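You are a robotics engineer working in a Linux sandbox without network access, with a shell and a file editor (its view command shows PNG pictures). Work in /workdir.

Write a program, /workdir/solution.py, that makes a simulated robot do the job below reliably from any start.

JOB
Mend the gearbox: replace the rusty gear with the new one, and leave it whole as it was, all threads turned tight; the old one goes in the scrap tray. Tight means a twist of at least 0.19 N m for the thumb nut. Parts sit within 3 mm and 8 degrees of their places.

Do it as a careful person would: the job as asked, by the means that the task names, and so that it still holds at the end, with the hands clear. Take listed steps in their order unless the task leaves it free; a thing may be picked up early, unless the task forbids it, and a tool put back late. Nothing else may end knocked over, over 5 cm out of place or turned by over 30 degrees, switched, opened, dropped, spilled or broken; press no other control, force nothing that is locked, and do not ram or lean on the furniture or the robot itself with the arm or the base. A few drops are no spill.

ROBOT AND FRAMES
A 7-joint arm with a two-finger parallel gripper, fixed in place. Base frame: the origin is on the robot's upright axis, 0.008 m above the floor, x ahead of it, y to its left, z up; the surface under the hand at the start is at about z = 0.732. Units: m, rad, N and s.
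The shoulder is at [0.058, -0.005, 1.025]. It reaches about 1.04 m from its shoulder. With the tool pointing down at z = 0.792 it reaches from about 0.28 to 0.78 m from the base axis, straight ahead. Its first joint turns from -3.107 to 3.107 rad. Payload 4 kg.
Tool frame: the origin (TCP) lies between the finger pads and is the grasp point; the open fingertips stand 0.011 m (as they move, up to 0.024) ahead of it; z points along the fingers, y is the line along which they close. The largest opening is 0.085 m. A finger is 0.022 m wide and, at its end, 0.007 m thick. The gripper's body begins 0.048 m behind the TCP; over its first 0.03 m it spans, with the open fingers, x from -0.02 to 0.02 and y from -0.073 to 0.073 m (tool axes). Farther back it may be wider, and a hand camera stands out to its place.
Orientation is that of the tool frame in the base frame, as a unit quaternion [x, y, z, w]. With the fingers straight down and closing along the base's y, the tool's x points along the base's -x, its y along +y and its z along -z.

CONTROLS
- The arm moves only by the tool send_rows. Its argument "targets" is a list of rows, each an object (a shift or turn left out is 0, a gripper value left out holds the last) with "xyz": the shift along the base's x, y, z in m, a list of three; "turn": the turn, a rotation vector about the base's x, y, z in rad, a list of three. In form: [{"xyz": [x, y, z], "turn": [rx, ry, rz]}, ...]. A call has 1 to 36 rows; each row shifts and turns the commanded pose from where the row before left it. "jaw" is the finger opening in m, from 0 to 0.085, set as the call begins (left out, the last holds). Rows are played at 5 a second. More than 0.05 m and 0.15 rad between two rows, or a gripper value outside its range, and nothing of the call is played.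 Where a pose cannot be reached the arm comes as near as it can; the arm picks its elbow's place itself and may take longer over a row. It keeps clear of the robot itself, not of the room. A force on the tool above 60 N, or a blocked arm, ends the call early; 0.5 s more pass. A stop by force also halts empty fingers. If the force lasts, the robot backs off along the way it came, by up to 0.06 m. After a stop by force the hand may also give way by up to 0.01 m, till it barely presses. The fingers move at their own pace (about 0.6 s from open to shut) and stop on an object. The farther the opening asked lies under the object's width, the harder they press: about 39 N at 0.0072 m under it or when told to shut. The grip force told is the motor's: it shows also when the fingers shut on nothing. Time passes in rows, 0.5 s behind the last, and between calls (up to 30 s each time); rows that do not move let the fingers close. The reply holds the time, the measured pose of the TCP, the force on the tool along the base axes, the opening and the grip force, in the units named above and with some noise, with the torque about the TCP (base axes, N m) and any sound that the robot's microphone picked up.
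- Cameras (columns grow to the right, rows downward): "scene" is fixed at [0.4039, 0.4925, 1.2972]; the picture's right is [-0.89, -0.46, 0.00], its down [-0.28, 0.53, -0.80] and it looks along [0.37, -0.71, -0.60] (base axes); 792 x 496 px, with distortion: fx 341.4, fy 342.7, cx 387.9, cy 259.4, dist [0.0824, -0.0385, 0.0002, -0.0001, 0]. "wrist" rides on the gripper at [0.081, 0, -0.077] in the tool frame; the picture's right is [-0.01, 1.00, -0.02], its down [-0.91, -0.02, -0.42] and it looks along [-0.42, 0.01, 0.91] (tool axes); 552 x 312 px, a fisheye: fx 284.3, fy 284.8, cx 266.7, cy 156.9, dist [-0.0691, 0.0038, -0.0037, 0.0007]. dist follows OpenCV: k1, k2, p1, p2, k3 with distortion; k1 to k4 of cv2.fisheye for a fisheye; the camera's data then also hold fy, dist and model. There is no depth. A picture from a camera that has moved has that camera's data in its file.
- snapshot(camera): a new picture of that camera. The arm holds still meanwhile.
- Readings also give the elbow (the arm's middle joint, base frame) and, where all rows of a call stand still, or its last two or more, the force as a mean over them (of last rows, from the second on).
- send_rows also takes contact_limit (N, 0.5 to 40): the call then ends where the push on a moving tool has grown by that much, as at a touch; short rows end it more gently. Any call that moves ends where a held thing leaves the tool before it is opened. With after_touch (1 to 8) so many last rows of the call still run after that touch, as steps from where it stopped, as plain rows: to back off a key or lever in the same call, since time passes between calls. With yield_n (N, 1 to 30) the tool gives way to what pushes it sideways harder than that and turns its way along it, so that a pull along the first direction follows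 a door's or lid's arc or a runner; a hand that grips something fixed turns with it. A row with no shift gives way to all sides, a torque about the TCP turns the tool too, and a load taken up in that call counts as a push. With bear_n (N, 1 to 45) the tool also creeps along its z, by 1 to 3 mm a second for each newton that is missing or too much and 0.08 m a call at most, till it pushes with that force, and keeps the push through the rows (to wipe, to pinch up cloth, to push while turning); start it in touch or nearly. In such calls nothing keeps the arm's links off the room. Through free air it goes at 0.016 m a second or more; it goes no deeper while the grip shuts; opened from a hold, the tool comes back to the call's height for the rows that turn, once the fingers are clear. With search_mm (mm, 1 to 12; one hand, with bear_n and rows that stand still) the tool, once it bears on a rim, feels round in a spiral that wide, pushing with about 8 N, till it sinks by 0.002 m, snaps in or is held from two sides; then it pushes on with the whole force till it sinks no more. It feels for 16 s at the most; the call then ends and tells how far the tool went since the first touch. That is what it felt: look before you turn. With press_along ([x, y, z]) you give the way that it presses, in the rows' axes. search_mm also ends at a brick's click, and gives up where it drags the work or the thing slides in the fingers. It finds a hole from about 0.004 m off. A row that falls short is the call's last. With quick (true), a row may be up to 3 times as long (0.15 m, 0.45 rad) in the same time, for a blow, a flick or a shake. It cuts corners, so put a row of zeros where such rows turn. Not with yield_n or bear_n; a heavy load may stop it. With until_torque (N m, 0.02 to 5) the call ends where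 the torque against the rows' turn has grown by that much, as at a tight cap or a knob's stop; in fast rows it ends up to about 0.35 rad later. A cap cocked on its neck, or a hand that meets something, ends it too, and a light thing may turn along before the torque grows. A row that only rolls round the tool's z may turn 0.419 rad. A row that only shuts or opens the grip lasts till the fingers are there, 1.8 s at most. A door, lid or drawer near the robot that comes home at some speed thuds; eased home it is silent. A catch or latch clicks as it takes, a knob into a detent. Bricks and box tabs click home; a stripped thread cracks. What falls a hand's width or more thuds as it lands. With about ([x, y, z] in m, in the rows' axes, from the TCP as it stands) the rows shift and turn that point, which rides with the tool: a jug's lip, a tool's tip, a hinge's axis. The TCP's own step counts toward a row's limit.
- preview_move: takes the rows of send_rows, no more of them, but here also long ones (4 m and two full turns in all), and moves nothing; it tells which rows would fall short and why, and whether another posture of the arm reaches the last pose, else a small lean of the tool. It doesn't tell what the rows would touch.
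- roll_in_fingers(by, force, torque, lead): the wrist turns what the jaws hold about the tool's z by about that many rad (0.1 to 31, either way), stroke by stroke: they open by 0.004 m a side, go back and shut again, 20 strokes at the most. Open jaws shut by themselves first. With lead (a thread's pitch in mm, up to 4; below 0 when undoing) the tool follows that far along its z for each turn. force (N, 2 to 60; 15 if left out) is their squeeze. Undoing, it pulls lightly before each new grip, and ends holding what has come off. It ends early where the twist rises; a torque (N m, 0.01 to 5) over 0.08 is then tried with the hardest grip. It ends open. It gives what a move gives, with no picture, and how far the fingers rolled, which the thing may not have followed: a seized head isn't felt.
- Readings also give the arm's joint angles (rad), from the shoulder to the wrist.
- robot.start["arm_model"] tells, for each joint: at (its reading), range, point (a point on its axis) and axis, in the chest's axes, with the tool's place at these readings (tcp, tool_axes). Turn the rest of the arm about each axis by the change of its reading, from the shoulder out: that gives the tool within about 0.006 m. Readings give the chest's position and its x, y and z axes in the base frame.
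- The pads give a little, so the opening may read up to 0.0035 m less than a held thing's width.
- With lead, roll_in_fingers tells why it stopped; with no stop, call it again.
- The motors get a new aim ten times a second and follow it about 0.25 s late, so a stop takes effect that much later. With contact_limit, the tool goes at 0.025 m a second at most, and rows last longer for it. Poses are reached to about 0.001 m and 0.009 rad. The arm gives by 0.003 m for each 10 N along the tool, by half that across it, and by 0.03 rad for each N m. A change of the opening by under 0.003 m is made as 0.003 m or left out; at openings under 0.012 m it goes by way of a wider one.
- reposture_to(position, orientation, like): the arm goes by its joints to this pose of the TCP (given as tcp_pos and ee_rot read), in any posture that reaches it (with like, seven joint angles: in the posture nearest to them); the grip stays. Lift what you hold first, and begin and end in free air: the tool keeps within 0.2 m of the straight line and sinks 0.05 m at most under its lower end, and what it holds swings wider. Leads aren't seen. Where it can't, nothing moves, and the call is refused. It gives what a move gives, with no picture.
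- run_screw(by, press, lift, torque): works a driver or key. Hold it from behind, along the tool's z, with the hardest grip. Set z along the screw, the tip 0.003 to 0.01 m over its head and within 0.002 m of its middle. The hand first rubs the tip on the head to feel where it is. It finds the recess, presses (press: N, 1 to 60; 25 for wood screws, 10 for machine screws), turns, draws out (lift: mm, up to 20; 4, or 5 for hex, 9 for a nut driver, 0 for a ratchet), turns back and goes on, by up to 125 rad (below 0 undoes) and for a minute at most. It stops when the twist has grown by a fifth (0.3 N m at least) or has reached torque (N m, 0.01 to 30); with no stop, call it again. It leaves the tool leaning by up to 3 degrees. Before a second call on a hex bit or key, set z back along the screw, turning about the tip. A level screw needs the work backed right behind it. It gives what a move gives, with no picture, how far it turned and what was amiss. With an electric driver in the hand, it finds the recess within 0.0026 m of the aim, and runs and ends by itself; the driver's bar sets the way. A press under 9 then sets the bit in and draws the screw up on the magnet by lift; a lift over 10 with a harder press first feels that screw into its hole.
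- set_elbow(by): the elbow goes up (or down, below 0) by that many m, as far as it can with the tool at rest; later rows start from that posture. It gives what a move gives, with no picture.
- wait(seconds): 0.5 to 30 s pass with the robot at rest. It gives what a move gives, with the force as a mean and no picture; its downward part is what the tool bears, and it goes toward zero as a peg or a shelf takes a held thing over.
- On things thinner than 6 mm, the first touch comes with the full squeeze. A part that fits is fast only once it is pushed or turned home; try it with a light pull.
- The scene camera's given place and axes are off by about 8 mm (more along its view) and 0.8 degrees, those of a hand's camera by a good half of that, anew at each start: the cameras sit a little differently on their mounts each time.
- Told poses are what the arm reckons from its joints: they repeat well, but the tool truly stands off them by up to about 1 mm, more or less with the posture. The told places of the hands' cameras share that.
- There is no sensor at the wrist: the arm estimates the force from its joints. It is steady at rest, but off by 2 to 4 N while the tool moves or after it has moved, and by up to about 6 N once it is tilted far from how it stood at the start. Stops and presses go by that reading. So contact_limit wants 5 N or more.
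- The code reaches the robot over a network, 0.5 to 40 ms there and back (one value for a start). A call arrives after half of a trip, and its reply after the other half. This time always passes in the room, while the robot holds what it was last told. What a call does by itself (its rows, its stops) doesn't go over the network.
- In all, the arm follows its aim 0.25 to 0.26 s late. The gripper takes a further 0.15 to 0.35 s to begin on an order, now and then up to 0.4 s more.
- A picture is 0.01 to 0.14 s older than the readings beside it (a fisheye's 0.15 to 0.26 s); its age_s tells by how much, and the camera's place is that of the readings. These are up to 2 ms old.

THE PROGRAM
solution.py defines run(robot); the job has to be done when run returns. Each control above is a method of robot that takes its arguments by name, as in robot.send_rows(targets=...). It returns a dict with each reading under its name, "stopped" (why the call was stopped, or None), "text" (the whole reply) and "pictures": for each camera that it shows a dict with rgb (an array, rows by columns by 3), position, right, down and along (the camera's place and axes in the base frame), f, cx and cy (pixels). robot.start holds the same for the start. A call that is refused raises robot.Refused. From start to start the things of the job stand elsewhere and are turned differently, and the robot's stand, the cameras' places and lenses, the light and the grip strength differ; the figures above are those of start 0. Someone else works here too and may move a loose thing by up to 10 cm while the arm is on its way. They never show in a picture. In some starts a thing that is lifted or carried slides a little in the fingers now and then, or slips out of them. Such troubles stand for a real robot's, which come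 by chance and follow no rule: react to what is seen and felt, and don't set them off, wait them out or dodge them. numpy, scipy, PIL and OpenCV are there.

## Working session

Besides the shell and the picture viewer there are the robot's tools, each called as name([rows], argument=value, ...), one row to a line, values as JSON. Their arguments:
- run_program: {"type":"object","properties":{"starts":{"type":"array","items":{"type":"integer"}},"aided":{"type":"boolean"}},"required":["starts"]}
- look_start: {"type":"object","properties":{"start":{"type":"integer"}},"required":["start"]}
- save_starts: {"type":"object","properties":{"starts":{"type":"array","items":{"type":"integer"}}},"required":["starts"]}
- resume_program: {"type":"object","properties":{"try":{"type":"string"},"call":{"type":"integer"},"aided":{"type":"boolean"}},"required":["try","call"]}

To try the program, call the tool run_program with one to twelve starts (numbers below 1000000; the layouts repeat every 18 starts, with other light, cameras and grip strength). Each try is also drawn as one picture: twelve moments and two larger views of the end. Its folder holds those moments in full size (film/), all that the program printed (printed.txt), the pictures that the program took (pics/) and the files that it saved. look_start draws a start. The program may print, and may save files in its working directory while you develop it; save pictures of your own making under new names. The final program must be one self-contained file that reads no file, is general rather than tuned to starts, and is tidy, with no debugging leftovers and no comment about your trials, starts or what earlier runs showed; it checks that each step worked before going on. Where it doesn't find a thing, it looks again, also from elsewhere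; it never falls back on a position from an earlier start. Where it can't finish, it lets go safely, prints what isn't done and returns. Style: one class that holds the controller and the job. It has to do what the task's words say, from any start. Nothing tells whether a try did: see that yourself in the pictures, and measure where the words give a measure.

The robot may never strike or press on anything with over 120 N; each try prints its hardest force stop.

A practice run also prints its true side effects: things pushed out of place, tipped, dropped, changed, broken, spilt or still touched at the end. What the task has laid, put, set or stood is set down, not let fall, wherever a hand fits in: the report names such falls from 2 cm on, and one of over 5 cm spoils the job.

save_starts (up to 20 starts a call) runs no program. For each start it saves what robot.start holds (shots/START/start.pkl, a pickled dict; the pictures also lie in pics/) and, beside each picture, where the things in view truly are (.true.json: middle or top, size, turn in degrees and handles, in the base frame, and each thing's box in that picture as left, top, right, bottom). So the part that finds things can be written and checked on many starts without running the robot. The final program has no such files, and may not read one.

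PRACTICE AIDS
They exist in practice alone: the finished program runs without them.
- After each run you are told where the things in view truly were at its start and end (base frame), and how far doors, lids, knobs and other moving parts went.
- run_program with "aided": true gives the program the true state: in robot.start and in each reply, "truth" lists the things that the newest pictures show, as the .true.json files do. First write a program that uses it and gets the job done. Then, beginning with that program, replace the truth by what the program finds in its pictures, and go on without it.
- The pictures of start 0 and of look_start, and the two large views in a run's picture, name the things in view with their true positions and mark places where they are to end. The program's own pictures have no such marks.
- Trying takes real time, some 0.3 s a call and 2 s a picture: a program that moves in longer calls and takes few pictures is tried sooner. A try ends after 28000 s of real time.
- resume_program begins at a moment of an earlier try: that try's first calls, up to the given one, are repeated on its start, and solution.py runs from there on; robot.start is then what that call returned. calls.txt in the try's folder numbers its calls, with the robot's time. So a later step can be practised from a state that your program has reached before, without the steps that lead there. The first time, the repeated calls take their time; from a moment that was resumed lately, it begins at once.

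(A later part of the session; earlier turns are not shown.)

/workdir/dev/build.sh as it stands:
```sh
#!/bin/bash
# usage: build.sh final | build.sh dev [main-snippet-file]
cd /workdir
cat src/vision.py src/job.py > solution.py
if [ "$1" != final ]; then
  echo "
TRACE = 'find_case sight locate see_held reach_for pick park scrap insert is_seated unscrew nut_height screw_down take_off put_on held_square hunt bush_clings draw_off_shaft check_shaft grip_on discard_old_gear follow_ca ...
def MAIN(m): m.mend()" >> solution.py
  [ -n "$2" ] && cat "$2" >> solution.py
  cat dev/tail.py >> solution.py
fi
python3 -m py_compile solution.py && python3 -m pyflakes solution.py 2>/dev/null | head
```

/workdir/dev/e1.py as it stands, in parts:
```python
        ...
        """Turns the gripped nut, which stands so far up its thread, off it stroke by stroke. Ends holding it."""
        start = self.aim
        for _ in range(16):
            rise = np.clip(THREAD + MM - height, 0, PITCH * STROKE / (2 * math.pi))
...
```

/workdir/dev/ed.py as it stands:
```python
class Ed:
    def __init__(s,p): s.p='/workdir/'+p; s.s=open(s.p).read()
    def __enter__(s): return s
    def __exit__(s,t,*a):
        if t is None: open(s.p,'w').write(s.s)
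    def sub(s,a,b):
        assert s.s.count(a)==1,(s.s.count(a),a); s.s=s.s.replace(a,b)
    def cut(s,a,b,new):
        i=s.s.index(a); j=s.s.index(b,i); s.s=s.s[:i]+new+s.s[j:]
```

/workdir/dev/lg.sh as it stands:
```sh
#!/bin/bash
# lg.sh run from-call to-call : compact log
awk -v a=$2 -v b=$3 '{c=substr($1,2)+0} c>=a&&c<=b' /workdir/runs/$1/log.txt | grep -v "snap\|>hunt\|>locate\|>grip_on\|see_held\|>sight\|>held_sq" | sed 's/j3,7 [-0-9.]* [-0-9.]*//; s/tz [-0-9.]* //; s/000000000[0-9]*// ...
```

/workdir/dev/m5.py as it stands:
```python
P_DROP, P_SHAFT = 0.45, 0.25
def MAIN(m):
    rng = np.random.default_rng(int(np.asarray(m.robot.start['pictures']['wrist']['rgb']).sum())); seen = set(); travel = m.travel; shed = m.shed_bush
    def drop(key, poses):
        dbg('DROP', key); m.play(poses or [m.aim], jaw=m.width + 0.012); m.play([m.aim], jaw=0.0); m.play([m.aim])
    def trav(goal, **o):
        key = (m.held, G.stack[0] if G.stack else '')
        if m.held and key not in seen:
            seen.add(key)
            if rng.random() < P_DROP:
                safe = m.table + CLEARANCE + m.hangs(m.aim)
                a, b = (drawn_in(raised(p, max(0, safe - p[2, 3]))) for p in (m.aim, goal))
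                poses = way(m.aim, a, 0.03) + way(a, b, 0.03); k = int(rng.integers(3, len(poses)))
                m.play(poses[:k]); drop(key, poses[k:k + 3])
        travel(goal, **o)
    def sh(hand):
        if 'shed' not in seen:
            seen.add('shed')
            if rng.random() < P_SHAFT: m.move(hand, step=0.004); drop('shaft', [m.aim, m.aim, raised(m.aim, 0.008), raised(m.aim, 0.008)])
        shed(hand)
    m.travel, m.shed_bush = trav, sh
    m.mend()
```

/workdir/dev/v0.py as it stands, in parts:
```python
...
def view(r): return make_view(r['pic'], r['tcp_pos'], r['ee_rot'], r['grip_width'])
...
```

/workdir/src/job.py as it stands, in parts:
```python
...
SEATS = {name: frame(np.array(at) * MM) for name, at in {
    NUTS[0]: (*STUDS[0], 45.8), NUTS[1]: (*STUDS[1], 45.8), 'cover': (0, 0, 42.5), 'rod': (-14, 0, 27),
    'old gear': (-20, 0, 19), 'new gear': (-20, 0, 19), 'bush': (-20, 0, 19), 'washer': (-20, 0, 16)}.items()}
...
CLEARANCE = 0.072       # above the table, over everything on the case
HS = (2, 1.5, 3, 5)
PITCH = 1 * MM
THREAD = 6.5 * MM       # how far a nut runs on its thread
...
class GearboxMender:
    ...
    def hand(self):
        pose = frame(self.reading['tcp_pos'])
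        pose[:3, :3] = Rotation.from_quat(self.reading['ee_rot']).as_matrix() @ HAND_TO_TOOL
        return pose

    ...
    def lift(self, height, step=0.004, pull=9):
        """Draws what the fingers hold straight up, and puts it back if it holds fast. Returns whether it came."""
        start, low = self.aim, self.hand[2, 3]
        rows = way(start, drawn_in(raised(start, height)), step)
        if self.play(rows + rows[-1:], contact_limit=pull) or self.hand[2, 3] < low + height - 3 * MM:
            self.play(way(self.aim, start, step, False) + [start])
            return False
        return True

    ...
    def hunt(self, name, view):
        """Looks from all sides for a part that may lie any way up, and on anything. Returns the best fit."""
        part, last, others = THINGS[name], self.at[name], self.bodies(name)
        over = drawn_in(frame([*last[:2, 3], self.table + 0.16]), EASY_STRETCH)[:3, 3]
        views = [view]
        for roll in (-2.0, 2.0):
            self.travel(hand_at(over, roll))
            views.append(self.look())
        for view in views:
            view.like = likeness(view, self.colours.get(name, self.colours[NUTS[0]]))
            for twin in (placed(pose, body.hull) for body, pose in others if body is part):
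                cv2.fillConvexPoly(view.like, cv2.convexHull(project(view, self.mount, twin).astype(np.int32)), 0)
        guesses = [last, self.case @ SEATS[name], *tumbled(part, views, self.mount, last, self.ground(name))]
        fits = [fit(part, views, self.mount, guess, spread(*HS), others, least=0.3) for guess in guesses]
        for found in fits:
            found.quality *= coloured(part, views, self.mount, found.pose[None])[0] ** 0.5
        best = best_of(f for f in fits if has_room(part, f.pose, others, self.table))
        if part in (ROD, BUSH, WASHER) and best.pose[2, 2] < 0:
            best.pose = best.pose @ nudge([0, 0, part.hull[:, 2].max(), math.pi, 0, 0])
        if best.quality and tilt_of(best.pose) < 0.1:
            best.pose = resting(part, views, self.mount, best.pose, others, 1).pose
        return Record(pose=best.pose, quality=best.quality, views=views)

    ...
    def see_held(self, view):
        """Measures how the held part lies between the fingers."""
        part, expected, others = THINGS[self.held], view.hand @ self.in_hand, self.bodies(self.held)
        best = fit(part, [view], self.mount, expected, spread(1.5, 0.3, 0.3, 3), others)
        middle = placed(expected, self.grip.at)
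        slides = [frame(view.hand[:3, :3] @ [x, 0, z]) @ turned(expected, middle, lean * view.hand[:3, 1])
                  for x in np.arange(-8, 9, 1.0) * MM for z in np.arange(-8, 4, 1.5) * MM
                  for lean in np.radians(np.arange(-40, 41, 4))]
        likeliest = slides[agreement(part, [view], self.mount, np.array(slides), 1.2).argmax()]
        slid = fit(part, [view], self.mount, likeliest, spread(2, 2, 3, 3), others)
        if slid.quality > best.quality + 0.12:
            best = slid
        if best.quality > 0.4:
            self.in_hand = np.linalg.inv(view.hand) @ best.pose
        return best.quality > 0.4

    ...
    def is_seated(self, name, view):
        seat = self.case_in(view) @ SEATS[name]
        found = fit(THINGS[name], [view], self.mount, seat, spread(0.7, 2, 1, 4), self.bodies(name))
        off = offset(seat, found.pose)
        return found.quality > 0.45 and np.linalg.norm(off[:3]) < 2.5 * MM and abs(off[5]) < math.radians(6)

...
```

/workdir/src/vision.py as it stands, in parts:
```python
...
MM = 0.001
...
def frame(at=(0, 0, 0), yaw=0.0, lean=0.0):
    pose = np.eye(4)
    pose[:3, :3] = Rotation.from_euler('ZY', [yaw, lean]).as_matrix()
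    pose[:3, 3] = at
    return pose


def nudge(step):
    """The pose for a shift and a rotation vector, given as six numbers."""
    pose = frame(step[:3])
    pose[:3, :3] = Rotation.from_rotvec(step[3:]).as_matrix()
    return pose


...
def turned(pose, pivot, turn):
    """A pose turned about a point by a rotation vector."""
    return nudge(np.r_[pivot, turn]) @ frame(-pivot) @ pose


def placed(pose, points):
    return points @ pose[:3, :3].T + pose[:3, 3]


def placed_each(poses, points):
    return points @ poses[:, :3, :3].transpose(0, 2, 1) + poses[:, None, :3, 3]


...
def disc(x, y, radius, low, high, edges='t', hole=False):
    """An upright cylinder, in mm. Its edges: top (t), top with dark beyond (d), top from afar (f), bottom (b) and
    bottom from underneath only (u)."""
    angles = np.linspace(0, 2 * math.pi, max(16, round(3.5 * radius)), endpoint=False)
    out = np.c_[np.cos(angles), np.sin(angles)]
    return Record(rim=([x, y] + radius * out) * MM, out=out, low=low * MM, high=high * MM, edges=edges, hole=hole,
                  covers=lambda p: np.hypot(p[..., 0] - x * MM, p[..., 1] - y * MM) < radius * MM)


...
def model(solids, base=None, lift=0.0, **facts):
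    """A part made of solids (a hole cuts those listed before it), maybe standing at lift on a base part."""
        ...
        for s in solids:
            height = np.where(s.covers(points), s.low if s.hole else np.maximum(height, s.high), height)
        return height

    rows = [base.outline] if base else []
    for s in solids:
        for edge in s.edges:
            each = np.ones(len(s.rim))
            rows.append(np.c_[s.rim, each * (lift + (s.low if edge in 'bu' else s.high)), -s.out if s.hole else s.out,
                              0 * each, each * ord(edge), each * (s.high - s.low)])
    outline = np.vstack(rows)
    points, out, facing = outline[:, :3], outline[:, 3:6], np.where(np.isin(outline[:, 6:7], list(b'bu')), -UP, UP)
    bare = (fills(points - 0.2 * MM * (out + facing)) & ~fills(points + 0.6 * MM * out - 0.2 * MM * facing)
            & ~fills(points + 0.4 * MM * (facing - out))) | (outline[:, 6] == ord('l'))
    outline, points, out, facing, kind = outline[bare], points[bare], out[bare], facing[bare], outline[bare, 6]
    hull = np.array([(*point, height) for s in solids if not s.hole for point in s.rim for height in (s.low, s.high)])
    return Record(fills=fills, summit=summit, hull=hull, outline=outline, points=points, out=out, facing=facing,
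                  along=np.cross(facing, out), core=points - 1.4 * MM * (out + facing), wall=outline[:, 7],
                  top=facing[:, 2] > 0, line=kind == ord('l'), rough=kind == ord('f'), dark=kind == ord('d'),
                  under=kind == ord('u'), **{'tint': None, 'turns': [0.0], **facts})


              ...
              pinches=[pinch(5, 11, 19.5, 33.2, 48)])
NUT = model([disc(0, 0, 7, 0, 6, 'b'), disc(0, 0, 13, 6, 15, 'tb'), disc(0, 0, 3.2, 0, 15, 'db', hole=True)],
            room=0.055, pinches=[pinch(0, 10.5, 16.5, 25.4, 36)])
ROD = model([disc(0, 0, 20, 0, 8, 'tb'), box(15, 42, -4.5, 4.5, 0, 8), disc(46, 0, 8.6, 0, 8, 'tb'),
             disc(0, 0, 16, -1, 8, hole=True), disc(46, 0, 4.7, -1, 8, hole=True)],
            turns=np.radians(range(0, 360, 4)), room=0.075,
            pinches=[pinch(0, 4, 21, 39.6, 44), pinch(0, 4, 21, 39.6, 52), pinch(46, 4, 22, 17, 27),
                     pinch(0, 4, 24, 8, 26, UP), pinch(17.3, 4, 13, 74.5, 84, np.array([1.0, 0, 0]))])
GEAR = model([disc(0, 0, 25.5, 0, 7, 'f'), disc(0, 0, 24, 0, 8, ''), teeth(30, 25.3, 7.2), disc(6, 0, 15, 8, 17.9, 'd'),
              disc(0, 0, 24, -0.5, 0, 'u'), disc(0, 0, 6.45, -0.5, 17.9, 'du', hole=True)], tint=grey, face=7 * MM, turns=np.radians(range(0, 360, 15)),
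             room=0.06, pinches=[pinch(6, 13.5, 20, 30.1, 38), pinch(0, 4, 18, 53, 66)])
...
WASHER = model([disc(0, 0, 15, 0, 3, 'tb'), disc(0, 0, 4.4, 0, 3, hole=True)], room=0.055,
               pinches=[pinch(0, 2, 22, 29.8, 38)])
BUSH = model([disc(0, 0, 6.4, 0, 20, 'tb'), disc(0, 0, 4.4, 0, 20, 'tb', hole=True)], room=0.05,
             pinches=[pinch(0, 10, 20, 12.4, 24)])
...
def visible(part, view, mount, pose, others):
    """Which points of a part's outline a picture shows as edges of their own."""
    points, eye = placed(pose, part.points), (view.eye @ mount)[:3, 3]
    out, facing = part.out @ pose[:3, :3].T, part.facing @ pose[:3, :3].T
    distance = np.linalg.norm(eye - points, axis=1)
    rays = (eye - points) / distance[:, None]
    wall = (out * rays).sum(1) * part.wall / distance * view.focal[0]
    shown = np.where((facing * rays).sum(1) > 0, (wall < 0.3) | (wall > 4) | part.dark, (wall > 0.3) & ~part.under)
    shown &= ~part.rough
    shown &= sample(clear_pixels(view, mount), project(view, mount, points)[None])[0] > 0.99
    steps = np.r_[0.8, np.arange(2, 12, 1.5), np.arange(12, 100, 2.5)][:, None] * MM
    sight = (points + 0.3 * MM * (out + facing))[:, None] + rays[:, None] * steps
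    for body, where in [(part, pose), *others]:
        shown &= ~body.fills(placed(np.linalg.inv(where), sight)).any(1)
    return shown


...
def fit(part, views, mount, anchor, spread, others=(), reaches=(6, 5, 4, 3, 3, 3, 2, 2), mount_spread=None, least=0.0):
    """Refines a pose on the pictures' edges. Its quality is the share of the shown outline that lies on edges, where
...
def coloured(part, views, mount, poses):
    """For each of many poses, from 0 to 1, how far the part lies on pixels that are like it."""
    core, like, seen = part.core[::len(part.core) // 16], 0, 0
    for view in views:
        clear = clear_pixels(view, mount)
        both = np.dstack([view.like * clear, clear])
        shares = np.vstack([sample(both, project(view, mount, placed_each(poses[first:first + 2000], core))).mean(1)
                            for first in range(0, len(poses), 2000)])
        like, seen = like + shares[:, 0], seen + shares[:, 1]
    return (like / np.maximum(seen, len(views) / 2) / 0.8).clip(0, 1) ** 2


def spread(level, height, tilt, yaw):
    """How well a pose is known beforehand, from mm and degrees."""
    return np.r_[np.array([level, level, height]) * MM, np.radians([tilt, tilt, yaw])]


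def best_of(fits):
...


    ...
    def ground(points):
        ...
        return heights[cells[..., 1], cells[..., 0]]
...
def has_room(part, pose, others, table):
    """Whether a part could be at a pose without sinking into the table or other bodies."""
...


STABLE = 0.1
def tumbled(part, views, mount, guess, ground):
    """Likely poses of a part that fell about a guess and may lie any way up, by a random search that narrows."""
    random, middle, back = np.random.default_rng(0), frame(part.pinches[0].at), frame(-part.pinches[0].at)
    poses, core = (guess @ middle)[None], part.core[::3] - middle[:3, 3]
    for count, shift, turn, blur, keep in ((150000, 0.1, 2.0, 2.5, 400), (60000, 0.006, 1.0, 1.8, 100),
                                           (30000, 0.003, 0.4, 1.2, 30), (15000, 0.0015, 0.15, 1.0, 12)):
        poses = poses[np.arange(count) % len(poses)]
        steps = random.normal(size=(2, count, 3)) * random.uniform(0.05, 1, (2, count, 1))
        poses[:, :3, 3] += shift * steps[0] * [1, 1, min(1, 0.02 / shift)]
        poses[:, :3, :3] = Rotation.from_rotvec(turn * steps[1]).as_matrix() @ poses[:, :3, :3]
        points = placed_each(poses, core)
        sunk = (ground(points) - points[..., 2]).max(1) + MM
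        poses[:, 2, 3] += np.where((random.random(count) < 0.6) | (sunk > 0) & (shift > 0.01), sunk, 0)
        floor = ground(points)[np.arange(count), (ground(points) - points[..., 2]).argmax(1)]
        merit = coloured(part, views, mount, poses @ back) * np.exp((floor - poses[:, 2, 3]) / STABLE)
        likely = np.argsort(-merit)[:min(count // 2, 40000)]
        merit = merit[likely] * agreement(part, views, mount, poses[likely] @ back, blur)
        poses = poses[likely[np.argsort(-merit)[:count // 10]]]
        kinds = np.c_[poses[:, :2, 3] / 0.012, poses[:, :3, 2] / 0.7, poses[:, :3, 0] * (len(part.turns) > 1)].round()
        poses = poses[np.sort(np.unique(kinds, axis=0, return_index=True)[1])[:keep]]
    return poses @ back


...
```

View /workdir/pics/a.png

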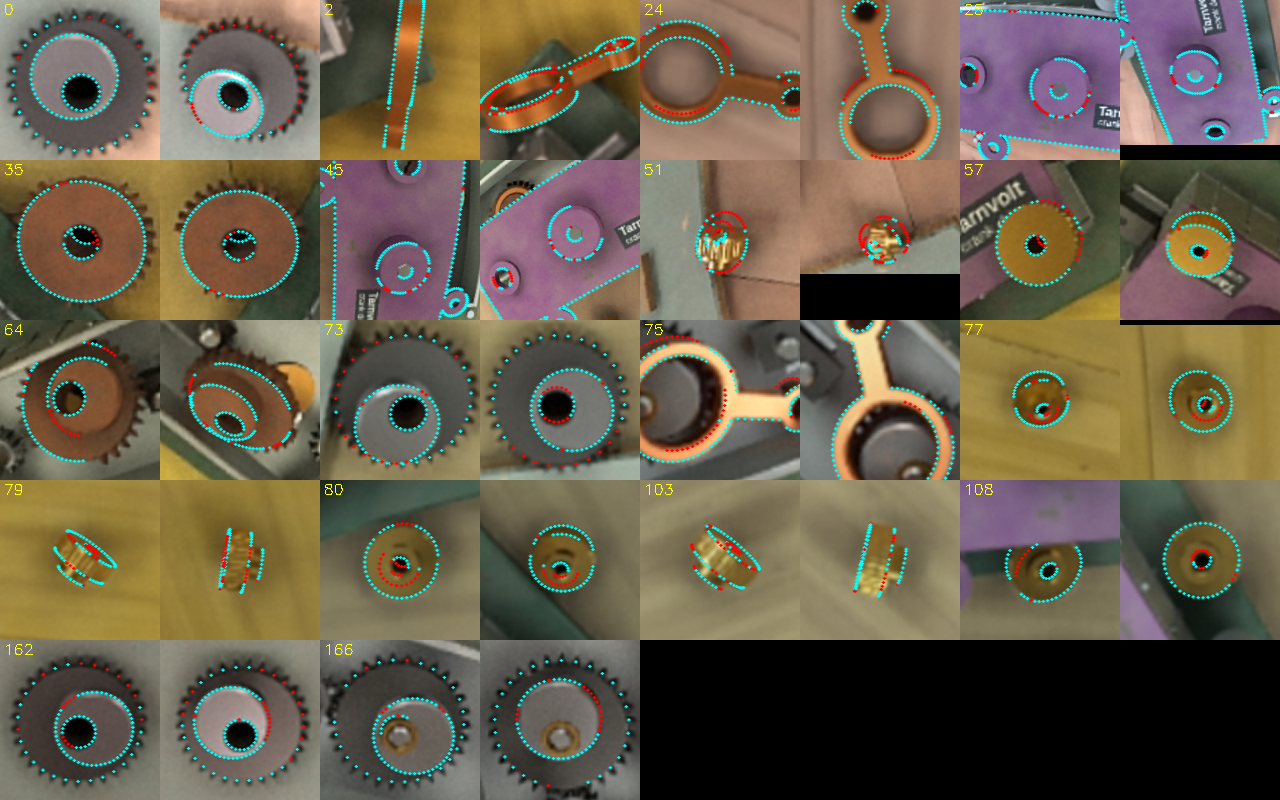

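```bash
cd /workdir/dev && cat > e6.py <<'E'
from ed import *
with Ed('src/vision.py') as e:
    e.sub('''top from afar (f), bottom (b) and
    bottom from underneath only (u)."""''','''top from afar (f), bottom (b),
    bottom from underneath only (u) and bottom except from underneath (s)."""''')
    e.sub("edge in 'bu'","edge in 'bus'"); e.sub("list(b'bu')","list(b'bus')")
    e.sub("under=kind == ord('u'), ","under=kind == ord('u'), side=kind == ord('s'), ")
    e.sub("NUT = model([disc(0, 0, 7, 0, 6, 'b')","NUT = model([disc(0, 0, 7, 0, 6, 's')")
    e.sub('''    shown = np.where((facing * rays).sum(1) > 0, (wall''','''    face = (facing * rays).sum(1)
    shown = np.where(face > 0, (wall''')
    e.sub("    shown &= ~part.rough\n","    shown &= ~part.rough & ~(part.side & (face > 0.6))\n")
    e.sub("    return (like / np.maximum(seen, len(views) / 2) / 0.8).clip(0, 1) ** 2","    return like / np.maximum(seen, len(views) / 2)")
    e.cut('''        points = placed_each(poses, core)
        sunk = (ground''','''        likely = np.argsort''','''        points = placed_each(poses, core)
        under = ground(points)
        lowest = np.arange(count), (under - points[..., 2]).argmax(1)
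        sunk = under[lowest] - points[lowest][:, 2] + MM
        poses[:, 2, 3] += np.where((random.random(count) < 0.6) | (sunk > 0) & (shift > 0.01), sunk, 0)
        steady = np.exp((under[lowest] - poses[:, 2, 3]) / 0.1)
        merit = steady * coloured(part, views, mount, poses @ back).clip(0, 0.8) ** 2
''')
    e.sub("STABLE = 0.1\n","")
with Ed('src/job.py') as e:
    e.sub("found.quality *= coloured(part, views, self.mount, found.pose[None])[0] ** 0.5","found.quality *= min(1, coloured(part, views, self.mount, found.pose[None])[0] / (0.4 if part is GEAR else 0.65))")
    e.sub("spread(*HS)","spread(2, 1.5, 3, 5)"); e.sub("HS = (2, 1.5, 3, 5)\n","")
    e.sub('''        slid = fit(part, [view], self.mount, likeliest, spread(2, 2, 3, 3), others)
''','''        guesses = [likeliest] + [turned(expected, middle, math.pi * view.hand[:3, 1])] * (part is NUT)
        slid = best_of(fit(part, [view], self.mount, guess, spread(2, 2, 3, 3), others) for guess in guesses)
''')
E
python3 e6.py; ./build.sh dev; timeout 570 python3 th2.py 0 33 53 56 76 77 80 81 85 86 108 114 161 163 168 41 42 48 | tr '\n' ';'; cd ..; echo; dev/lg.sh 027_start27 148 159 120; dev/lg.sh 027_start27 277 281 120;  dev/lg.sh 027_start28 135 146 120 | tail -9; dev/lg.sh 027_start28 304 308 120;  dev/lg.sh 027_start28 167 173 120
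```

```text
0 new gear q0.82 col0.53 err[-1, 1, -8] tilt 0/0 7s;33 second nut q0.96 col0.95 err[0, 0, 0] tilt 0/0 5s;53 second nut q0.77 col0.87 err[1, 0, 0] tilt 88/90 5s;56 second nut q0.89 col0.91 err[0, -1, -2] tilt 91/90 5s;76 second nut q0.81 col0.74 err[1, -1, 1] tilt 9/0 5s;77 first nut q0.90 col0.87 err[0, 2, 0] tilt 176/180 5s;80 first nut q0.81 col0.98 err[530, -49, 754] tilt 178/0 5s;81 first nut q0.50 col0.65 err[529, -49, 751] tilt 0/0 5s;85 first nut q0.46 col0.61 err[131, -512, 758] tilt 91/0 5s;86 first nut q0.46 col0.57 err[531, -50, 754] tilt 176/0 4s;108 first nut q0.79 col0.86 err[1, 0, 0] tilt 177/180 5s;114 first nut q0.73 col0.91 err[1, 0, 0] tilt 176/180 5s;161 first nut q0.97 col0.94 err[0, 0, 1] tilt 0/0 5s;163 second nut q0.83 col0.70 err[0, 1, 4] tilt 176/0 5s;168 second nut q0.93 col0.72 err[0, 0, 0] tilt 0/0 5s;41 old gear q0.41 col0.94 err[635, 76, 758] tilt 171/0 6s;42 old gear q0.43 col0.82 err[636, 77, 758] tilt 179/0 6s;48 cover q0.88 col0.76 err[4, 2, -4] tilt 10/10 7s;
148 >is_seated ['washer'] 
148 fit WASHER 1 q 0.96 d [-0.4,-0.4,-1.0,0.1,-0.2,0.0] at [586.3,61.0,749.9]
148 <is_seated True
148 >is_seated ['bush'] 
148 fit BUSH 1 q 0.73 d [-0.3,0.2,0.3,-0.1,-0.1,-0.0] at [586.8,61.4,754.3]
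148 <is_seated True
148 <check_shaft True
148 >put_on ['washer'] 
148 <put_on True
148 >put_on ['bush'] 
148 <put_on True
148 >put_on ['new gear'] 
148 >pick ['new gear'] 
148 PLAN new gear 38 roll 1.8 tilt 0.0 pinch [-0.0,-0.0,-20.0]
149 send 9 {'jaw': 0.085} p [691.8,291.8,894.3] e [-0.0,-0.3,-1.2] f [0.8,-1.2,-0.5] w 0.0853 
150 fit GEAR 1 q 0.89 d [0.3,-0.1,0.5,0.0,0.0,-10.5] at [697.4,294.3,746.1]
150 <sight True
150 >reach_for ['new gear'] 
150 PLAN new gear 38 roll 1.81 tilt 0.0 pinch [0.0,0.0,-20.0]
151 send 21 {'jaw': 0.038} p [701.5,288.9,806.6] e [0.3,-0.7,-1.0] f [-0.2,-0.6,-0.9] w 0.0381 
152 fit GEAR 1 q 0.64 d [-0.0,0.1,-0.0,0.0,0.0,-0.1] at [696.5,293.9,742.5]
153 send 5 p [700.6,288.7,795.7] e [0.4,-0.5,-0.3] f [1.4,-0.3,1.2] w 0.0381 
154 send 11 {'cl': 6} p [701.0,289.0,775.1] e [0.8,-0.2,2.1] f [-1.2,-4.4,1.5] w 0.0381 
155 send 1 {'jaw': 0.0} p [701.2,288.3,775.8] e [1.0,-0.9,2.8] f [0.9,-1.6,3.3] w 0.0299 
155 >lift [] new gear
156 send 11 {'cl': 9} p [700.5,288.7,799.8] e [0.3,-0.5,-1.2] f [0.5,0.5,-2.9] w 0.0299 
157 send 9 p [701.0,288.5,775.9] e [0.8,-0.7,2.9] f [-2.0,-2.0,2.0] w 0.0299 
157 <lift False
158 send 1 {'jaw': 0.038} p [700.9,288.4,775.7] e [0.7,-0.8,2.7] f [0.3,0.0,-0.4] w 0.0384 
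159 send 6 p [701.3,288.4,801.8] e [1.1,-0.8,-1.2] f [0.6,-0.7,-0.3] w 0.0384 
159 <pick False
159 <put_on False
277 fit NUT 1 q 0.72 d [0.3,-0.2,-0.3,0.0,0.0,0.0] at [541.9,33.9,780.1]
277 height -0.29
277 <screw_down True
277 <put_on True
277 >put_on ['second nut'] 
277 >pick ['second nut'] 
278 send 23 {'jaw': 0.085} p [457.8,-0.9,886.7] e [-0.3,-0.6,0.9] f [1.0,1.3,0.5] w 0.0847 
279 fit NUT 1 q 0.95 d [0.5,-0.1,-0.0,0.0,-0.0,-0.0] at [458.4,-0.8,735.8]
279 <sight True
279 >reach_for ['second nut'] 
279 PLAN second nut 36 roll -0.0 tilt 0.0 pinch [-0.0,-0.0,-16.5]
280 send 9 {'jaw': 0.036} p [457.9,-1.0,790.9] e [-0.5,-0.2,0.1] f [0.2,0.3,0.1] w 0.0357 
281 fit NUT 1 q 0.05 d [-1.3,-1.0,0.0,0.0,-0.0,-0.0] at [456.8,-0.4,735.8]
281 <pick False
281 <put_on False
142 send 1 {'jaw': 0.0} p [593.3,327.8,779.8] e [0.4,0.5,3.8] f [0.0,-3.2,4.7] w 0.03 
142 >lift [] new gear
143 send 11 {'cl': 9} p [592.6,327.7,803.9] e [-0.3,0.4,-0.1] f [1.1,-1.4,-4.2] w 0.03 
144 send 9 p [592.8,327.8,779.6] e [-0.1,0.5,3.6] f [-0.5,-2.2,2.4] w 0.03 
144 <lift False
145 send 1 {'jaw': 0.038} p [592.8,327.8,779.6] e [-0.1,0.5,3.6] f [-0.2,-1.5,-1.2] w 0.0384 
146 send 6 p [592.8,327.7,806.3] e [-0.1,0.4,0.3] f [0.4,-0.8,-1.6] w 0.0384 
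146 <pick False
146 <put_on False
304 fit NUT 1 q 0.89 d [-0.2,-0.3,0.1,0.0,-0.0,-0.0] at [504.8,138.9,784.7]
304 height 0.08
304 <screw_down True
304 <put_on True
304 >put_on ['second nut'] 
304 >pick ['second nut'] 
305 send 20 {'jaw': 0.085} p [429.1,28.2,890.7] e [-0.9,0.1,1.0] f [1.0,-1.4,-2.3] w 0.0852 
306 fit NUT 1 q 0.95 d [0.2,0.3,-0.2,0.0,-0.0,0.0] at [430.4,28.2,739.5]
306 <sight True
306 >reach_for ['second nut'] 
306 PLAN second nut 36 roll -0.0 tilt 0.0 pinch [0.0,-0.0,-16.5]
307 send 9 {'jaw': 0.036} p [429.4,28.3,795.2] e [-1.0,0.1,0.7] f [-0.2,-1.3,-0.5] w 0.0356 
308 fit NUT 1 q 0.01 d [0.1,-0.2,0.0,0.0,0.0,-0.0] at [430.4,27.9,739.4]
308 <pick False
308 <put_on False
167 send 6 p [553.6,112.1,816.3] e [-0.4,0.5,-0.3] f [-0.5,-1.5,-1.5] w 0.03 
168 fit GEAR 1 q 0.56 d [-0.7,-0.4,0.6,-0.4,1.4,1.0] at [553.3,111.5,776.8]
168 in hand [-0.2,-0.1,0.7,0.0,0.0,2.9]
168 <held_square True
168 fit OPEN 1 q 0.88 d [0.4,-0.0,0.2,0.0,0.0,-0.0] at [554.1,97.6,739.1]
169 send 5 p [553.6,112.1,816.5] e [-0.4,0.6,-0.4] f [-0.7,-1.5,-1.5] w 0.03 
170 send 12 {'cl': 6} p [554.2,112.2,789.8] e [0.2,0.7,0.9] f [-0.2,-1.9,2.7] w 0.03 
170 <insert True
171 send 1 {'jaw': 0.038} p [554.0,112.7,788.9] e [-0.0,1.2,0.0] f [1.1,-1.2,0.4] w 0.0384 
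172 send 6 p [553.8,112.1,819.1] e [-0.2,0.6,0.2] f [0.8,-0.9,-2.0] w 0.0384 
173 >is_seated ['new gear'] 
173 fit GEAR 1 q 0.72 d [0.1,0.1,-2.5,0.3,-0.1,-0.7] at [554.5,118.1,755.2]
173 <is_seated False
173 <put_on False
```

```bash
cd /workdir/dev && cat > e7.py <<'E'
from ed import *
with Ed('src/job.py') as e:
    e.sub("        start, low = self.aim, self.hand[2, 3]\n","        start = self.aim\n")
    e.sub("self.hand[2, 3] < low + height - 3 * MM:","self.hand[2, 3] < self.aim[2, 3] - 3.5 * MM:")
    e.sub('''        return found.quality > 0.45 and np.linalg.norm(off[:3]) < 2.5 * MM and abs(off[5]) < math.radians(6)''',
          '''        return found.quality > 0.45 and max(math.hypot(*off[:2]), off[2]) < 2.5 * MM and abs(off[5]) < math.radians(6)''')
    e.cut('''        guesses = [last, self.case @ SEATS[name], *tumbled''','''        return Record(pose=best.pose''','''
        def judge(guess, tilt):
            found = fit(part, views, self.mount, guess, spread(2, 2, tilt, 5), others, least=0.3)
            colour = coloured(part, views, self.mount, found.pose[None])[0] / (0.4 if part is GEAR else 0.65)
            found.quality *= min(1, colour) * has_room(part, found.pose, others, self.table)
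            return found

        guesses = [last, self.case @ SEATS[name], *tumbled(part, views, self.mount, last, self.ground(name))]
        best, middle = best_of(judge(guess, 3) for guess in guesses), part.pinches[0].at
        about = frame(placed(best.pose, middle), math.atan2(best.pose[1, 0], best.pose[0, 0]))
        level = best_of(judge(about @ nudge([0, 0, 0, flip, 0, 0]) @ frame(-middle), 0.05) for flip in (0, math.pi))
        if level.quality > best.quality - 0.04:
            best = level
        if part in (ROD, BUSH, WASHER) and best.pose[2, 2] < 0:
            best.pose = best.pose @ nudge([0, 0, part.hull[:, 2].max(), math.pi, 0, 0])
''')
E
python3 e7.py; ./build.sh dev; timeout 570 python3 th2.py 0 73 76 77 80 81 108 114 163 164 75 45 | tr '\n' ';'; sed -i 's/shed_bush/draw_off_shaft/g; s/m.move(hand, step=0.004); drop/m.move(raised(hand, 0.011), step=0.004); drop/; s/^P_DROP.*/P_DROP, P_SHAFT = 0.25, 0.0/' m5.py; ./build.sh dev dev/m5.py
```

```text
0 new gear q0.83 col0.53 err[-2, 0, -8] tilt 4/0 7s;73 new gear q0.76 col0.52 err[-1, 0, -5] tilt 13/10 7s;76 second nut q0.88 col0.73 err[0, -1, 1] tilt 0/0 5s;77 first nut q0.89 col0.87 err[0, 2, 1] tilt 180/180 5s;80 first nut q0.82 col0.98 err[530, -49, 754] tilt 180/0 5s;81 first nut q0.48 col0.65 err[529, -49, 756] tilt 180/0 5s;108 first nut q0.80 col0.86 err[1, 0, 0] tilt 180/180 5s;114 first nut q0.73 col0.90 err[1, 0, 0] tilt 180/180 5s;163 second nut q0.93 col0.69 err[-1, 1, -1] tilt 0/0 5s;164 second nut q0.90 col0.80 err[0, 0, 0] tilt 0/0 5s;75 rod q0.75 col0.87 err[0, 0, 1] tilt 20/20 6s;45 cover q0.93 col0.66 err[4, 2, -4] tilt 10/10 7s;
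```

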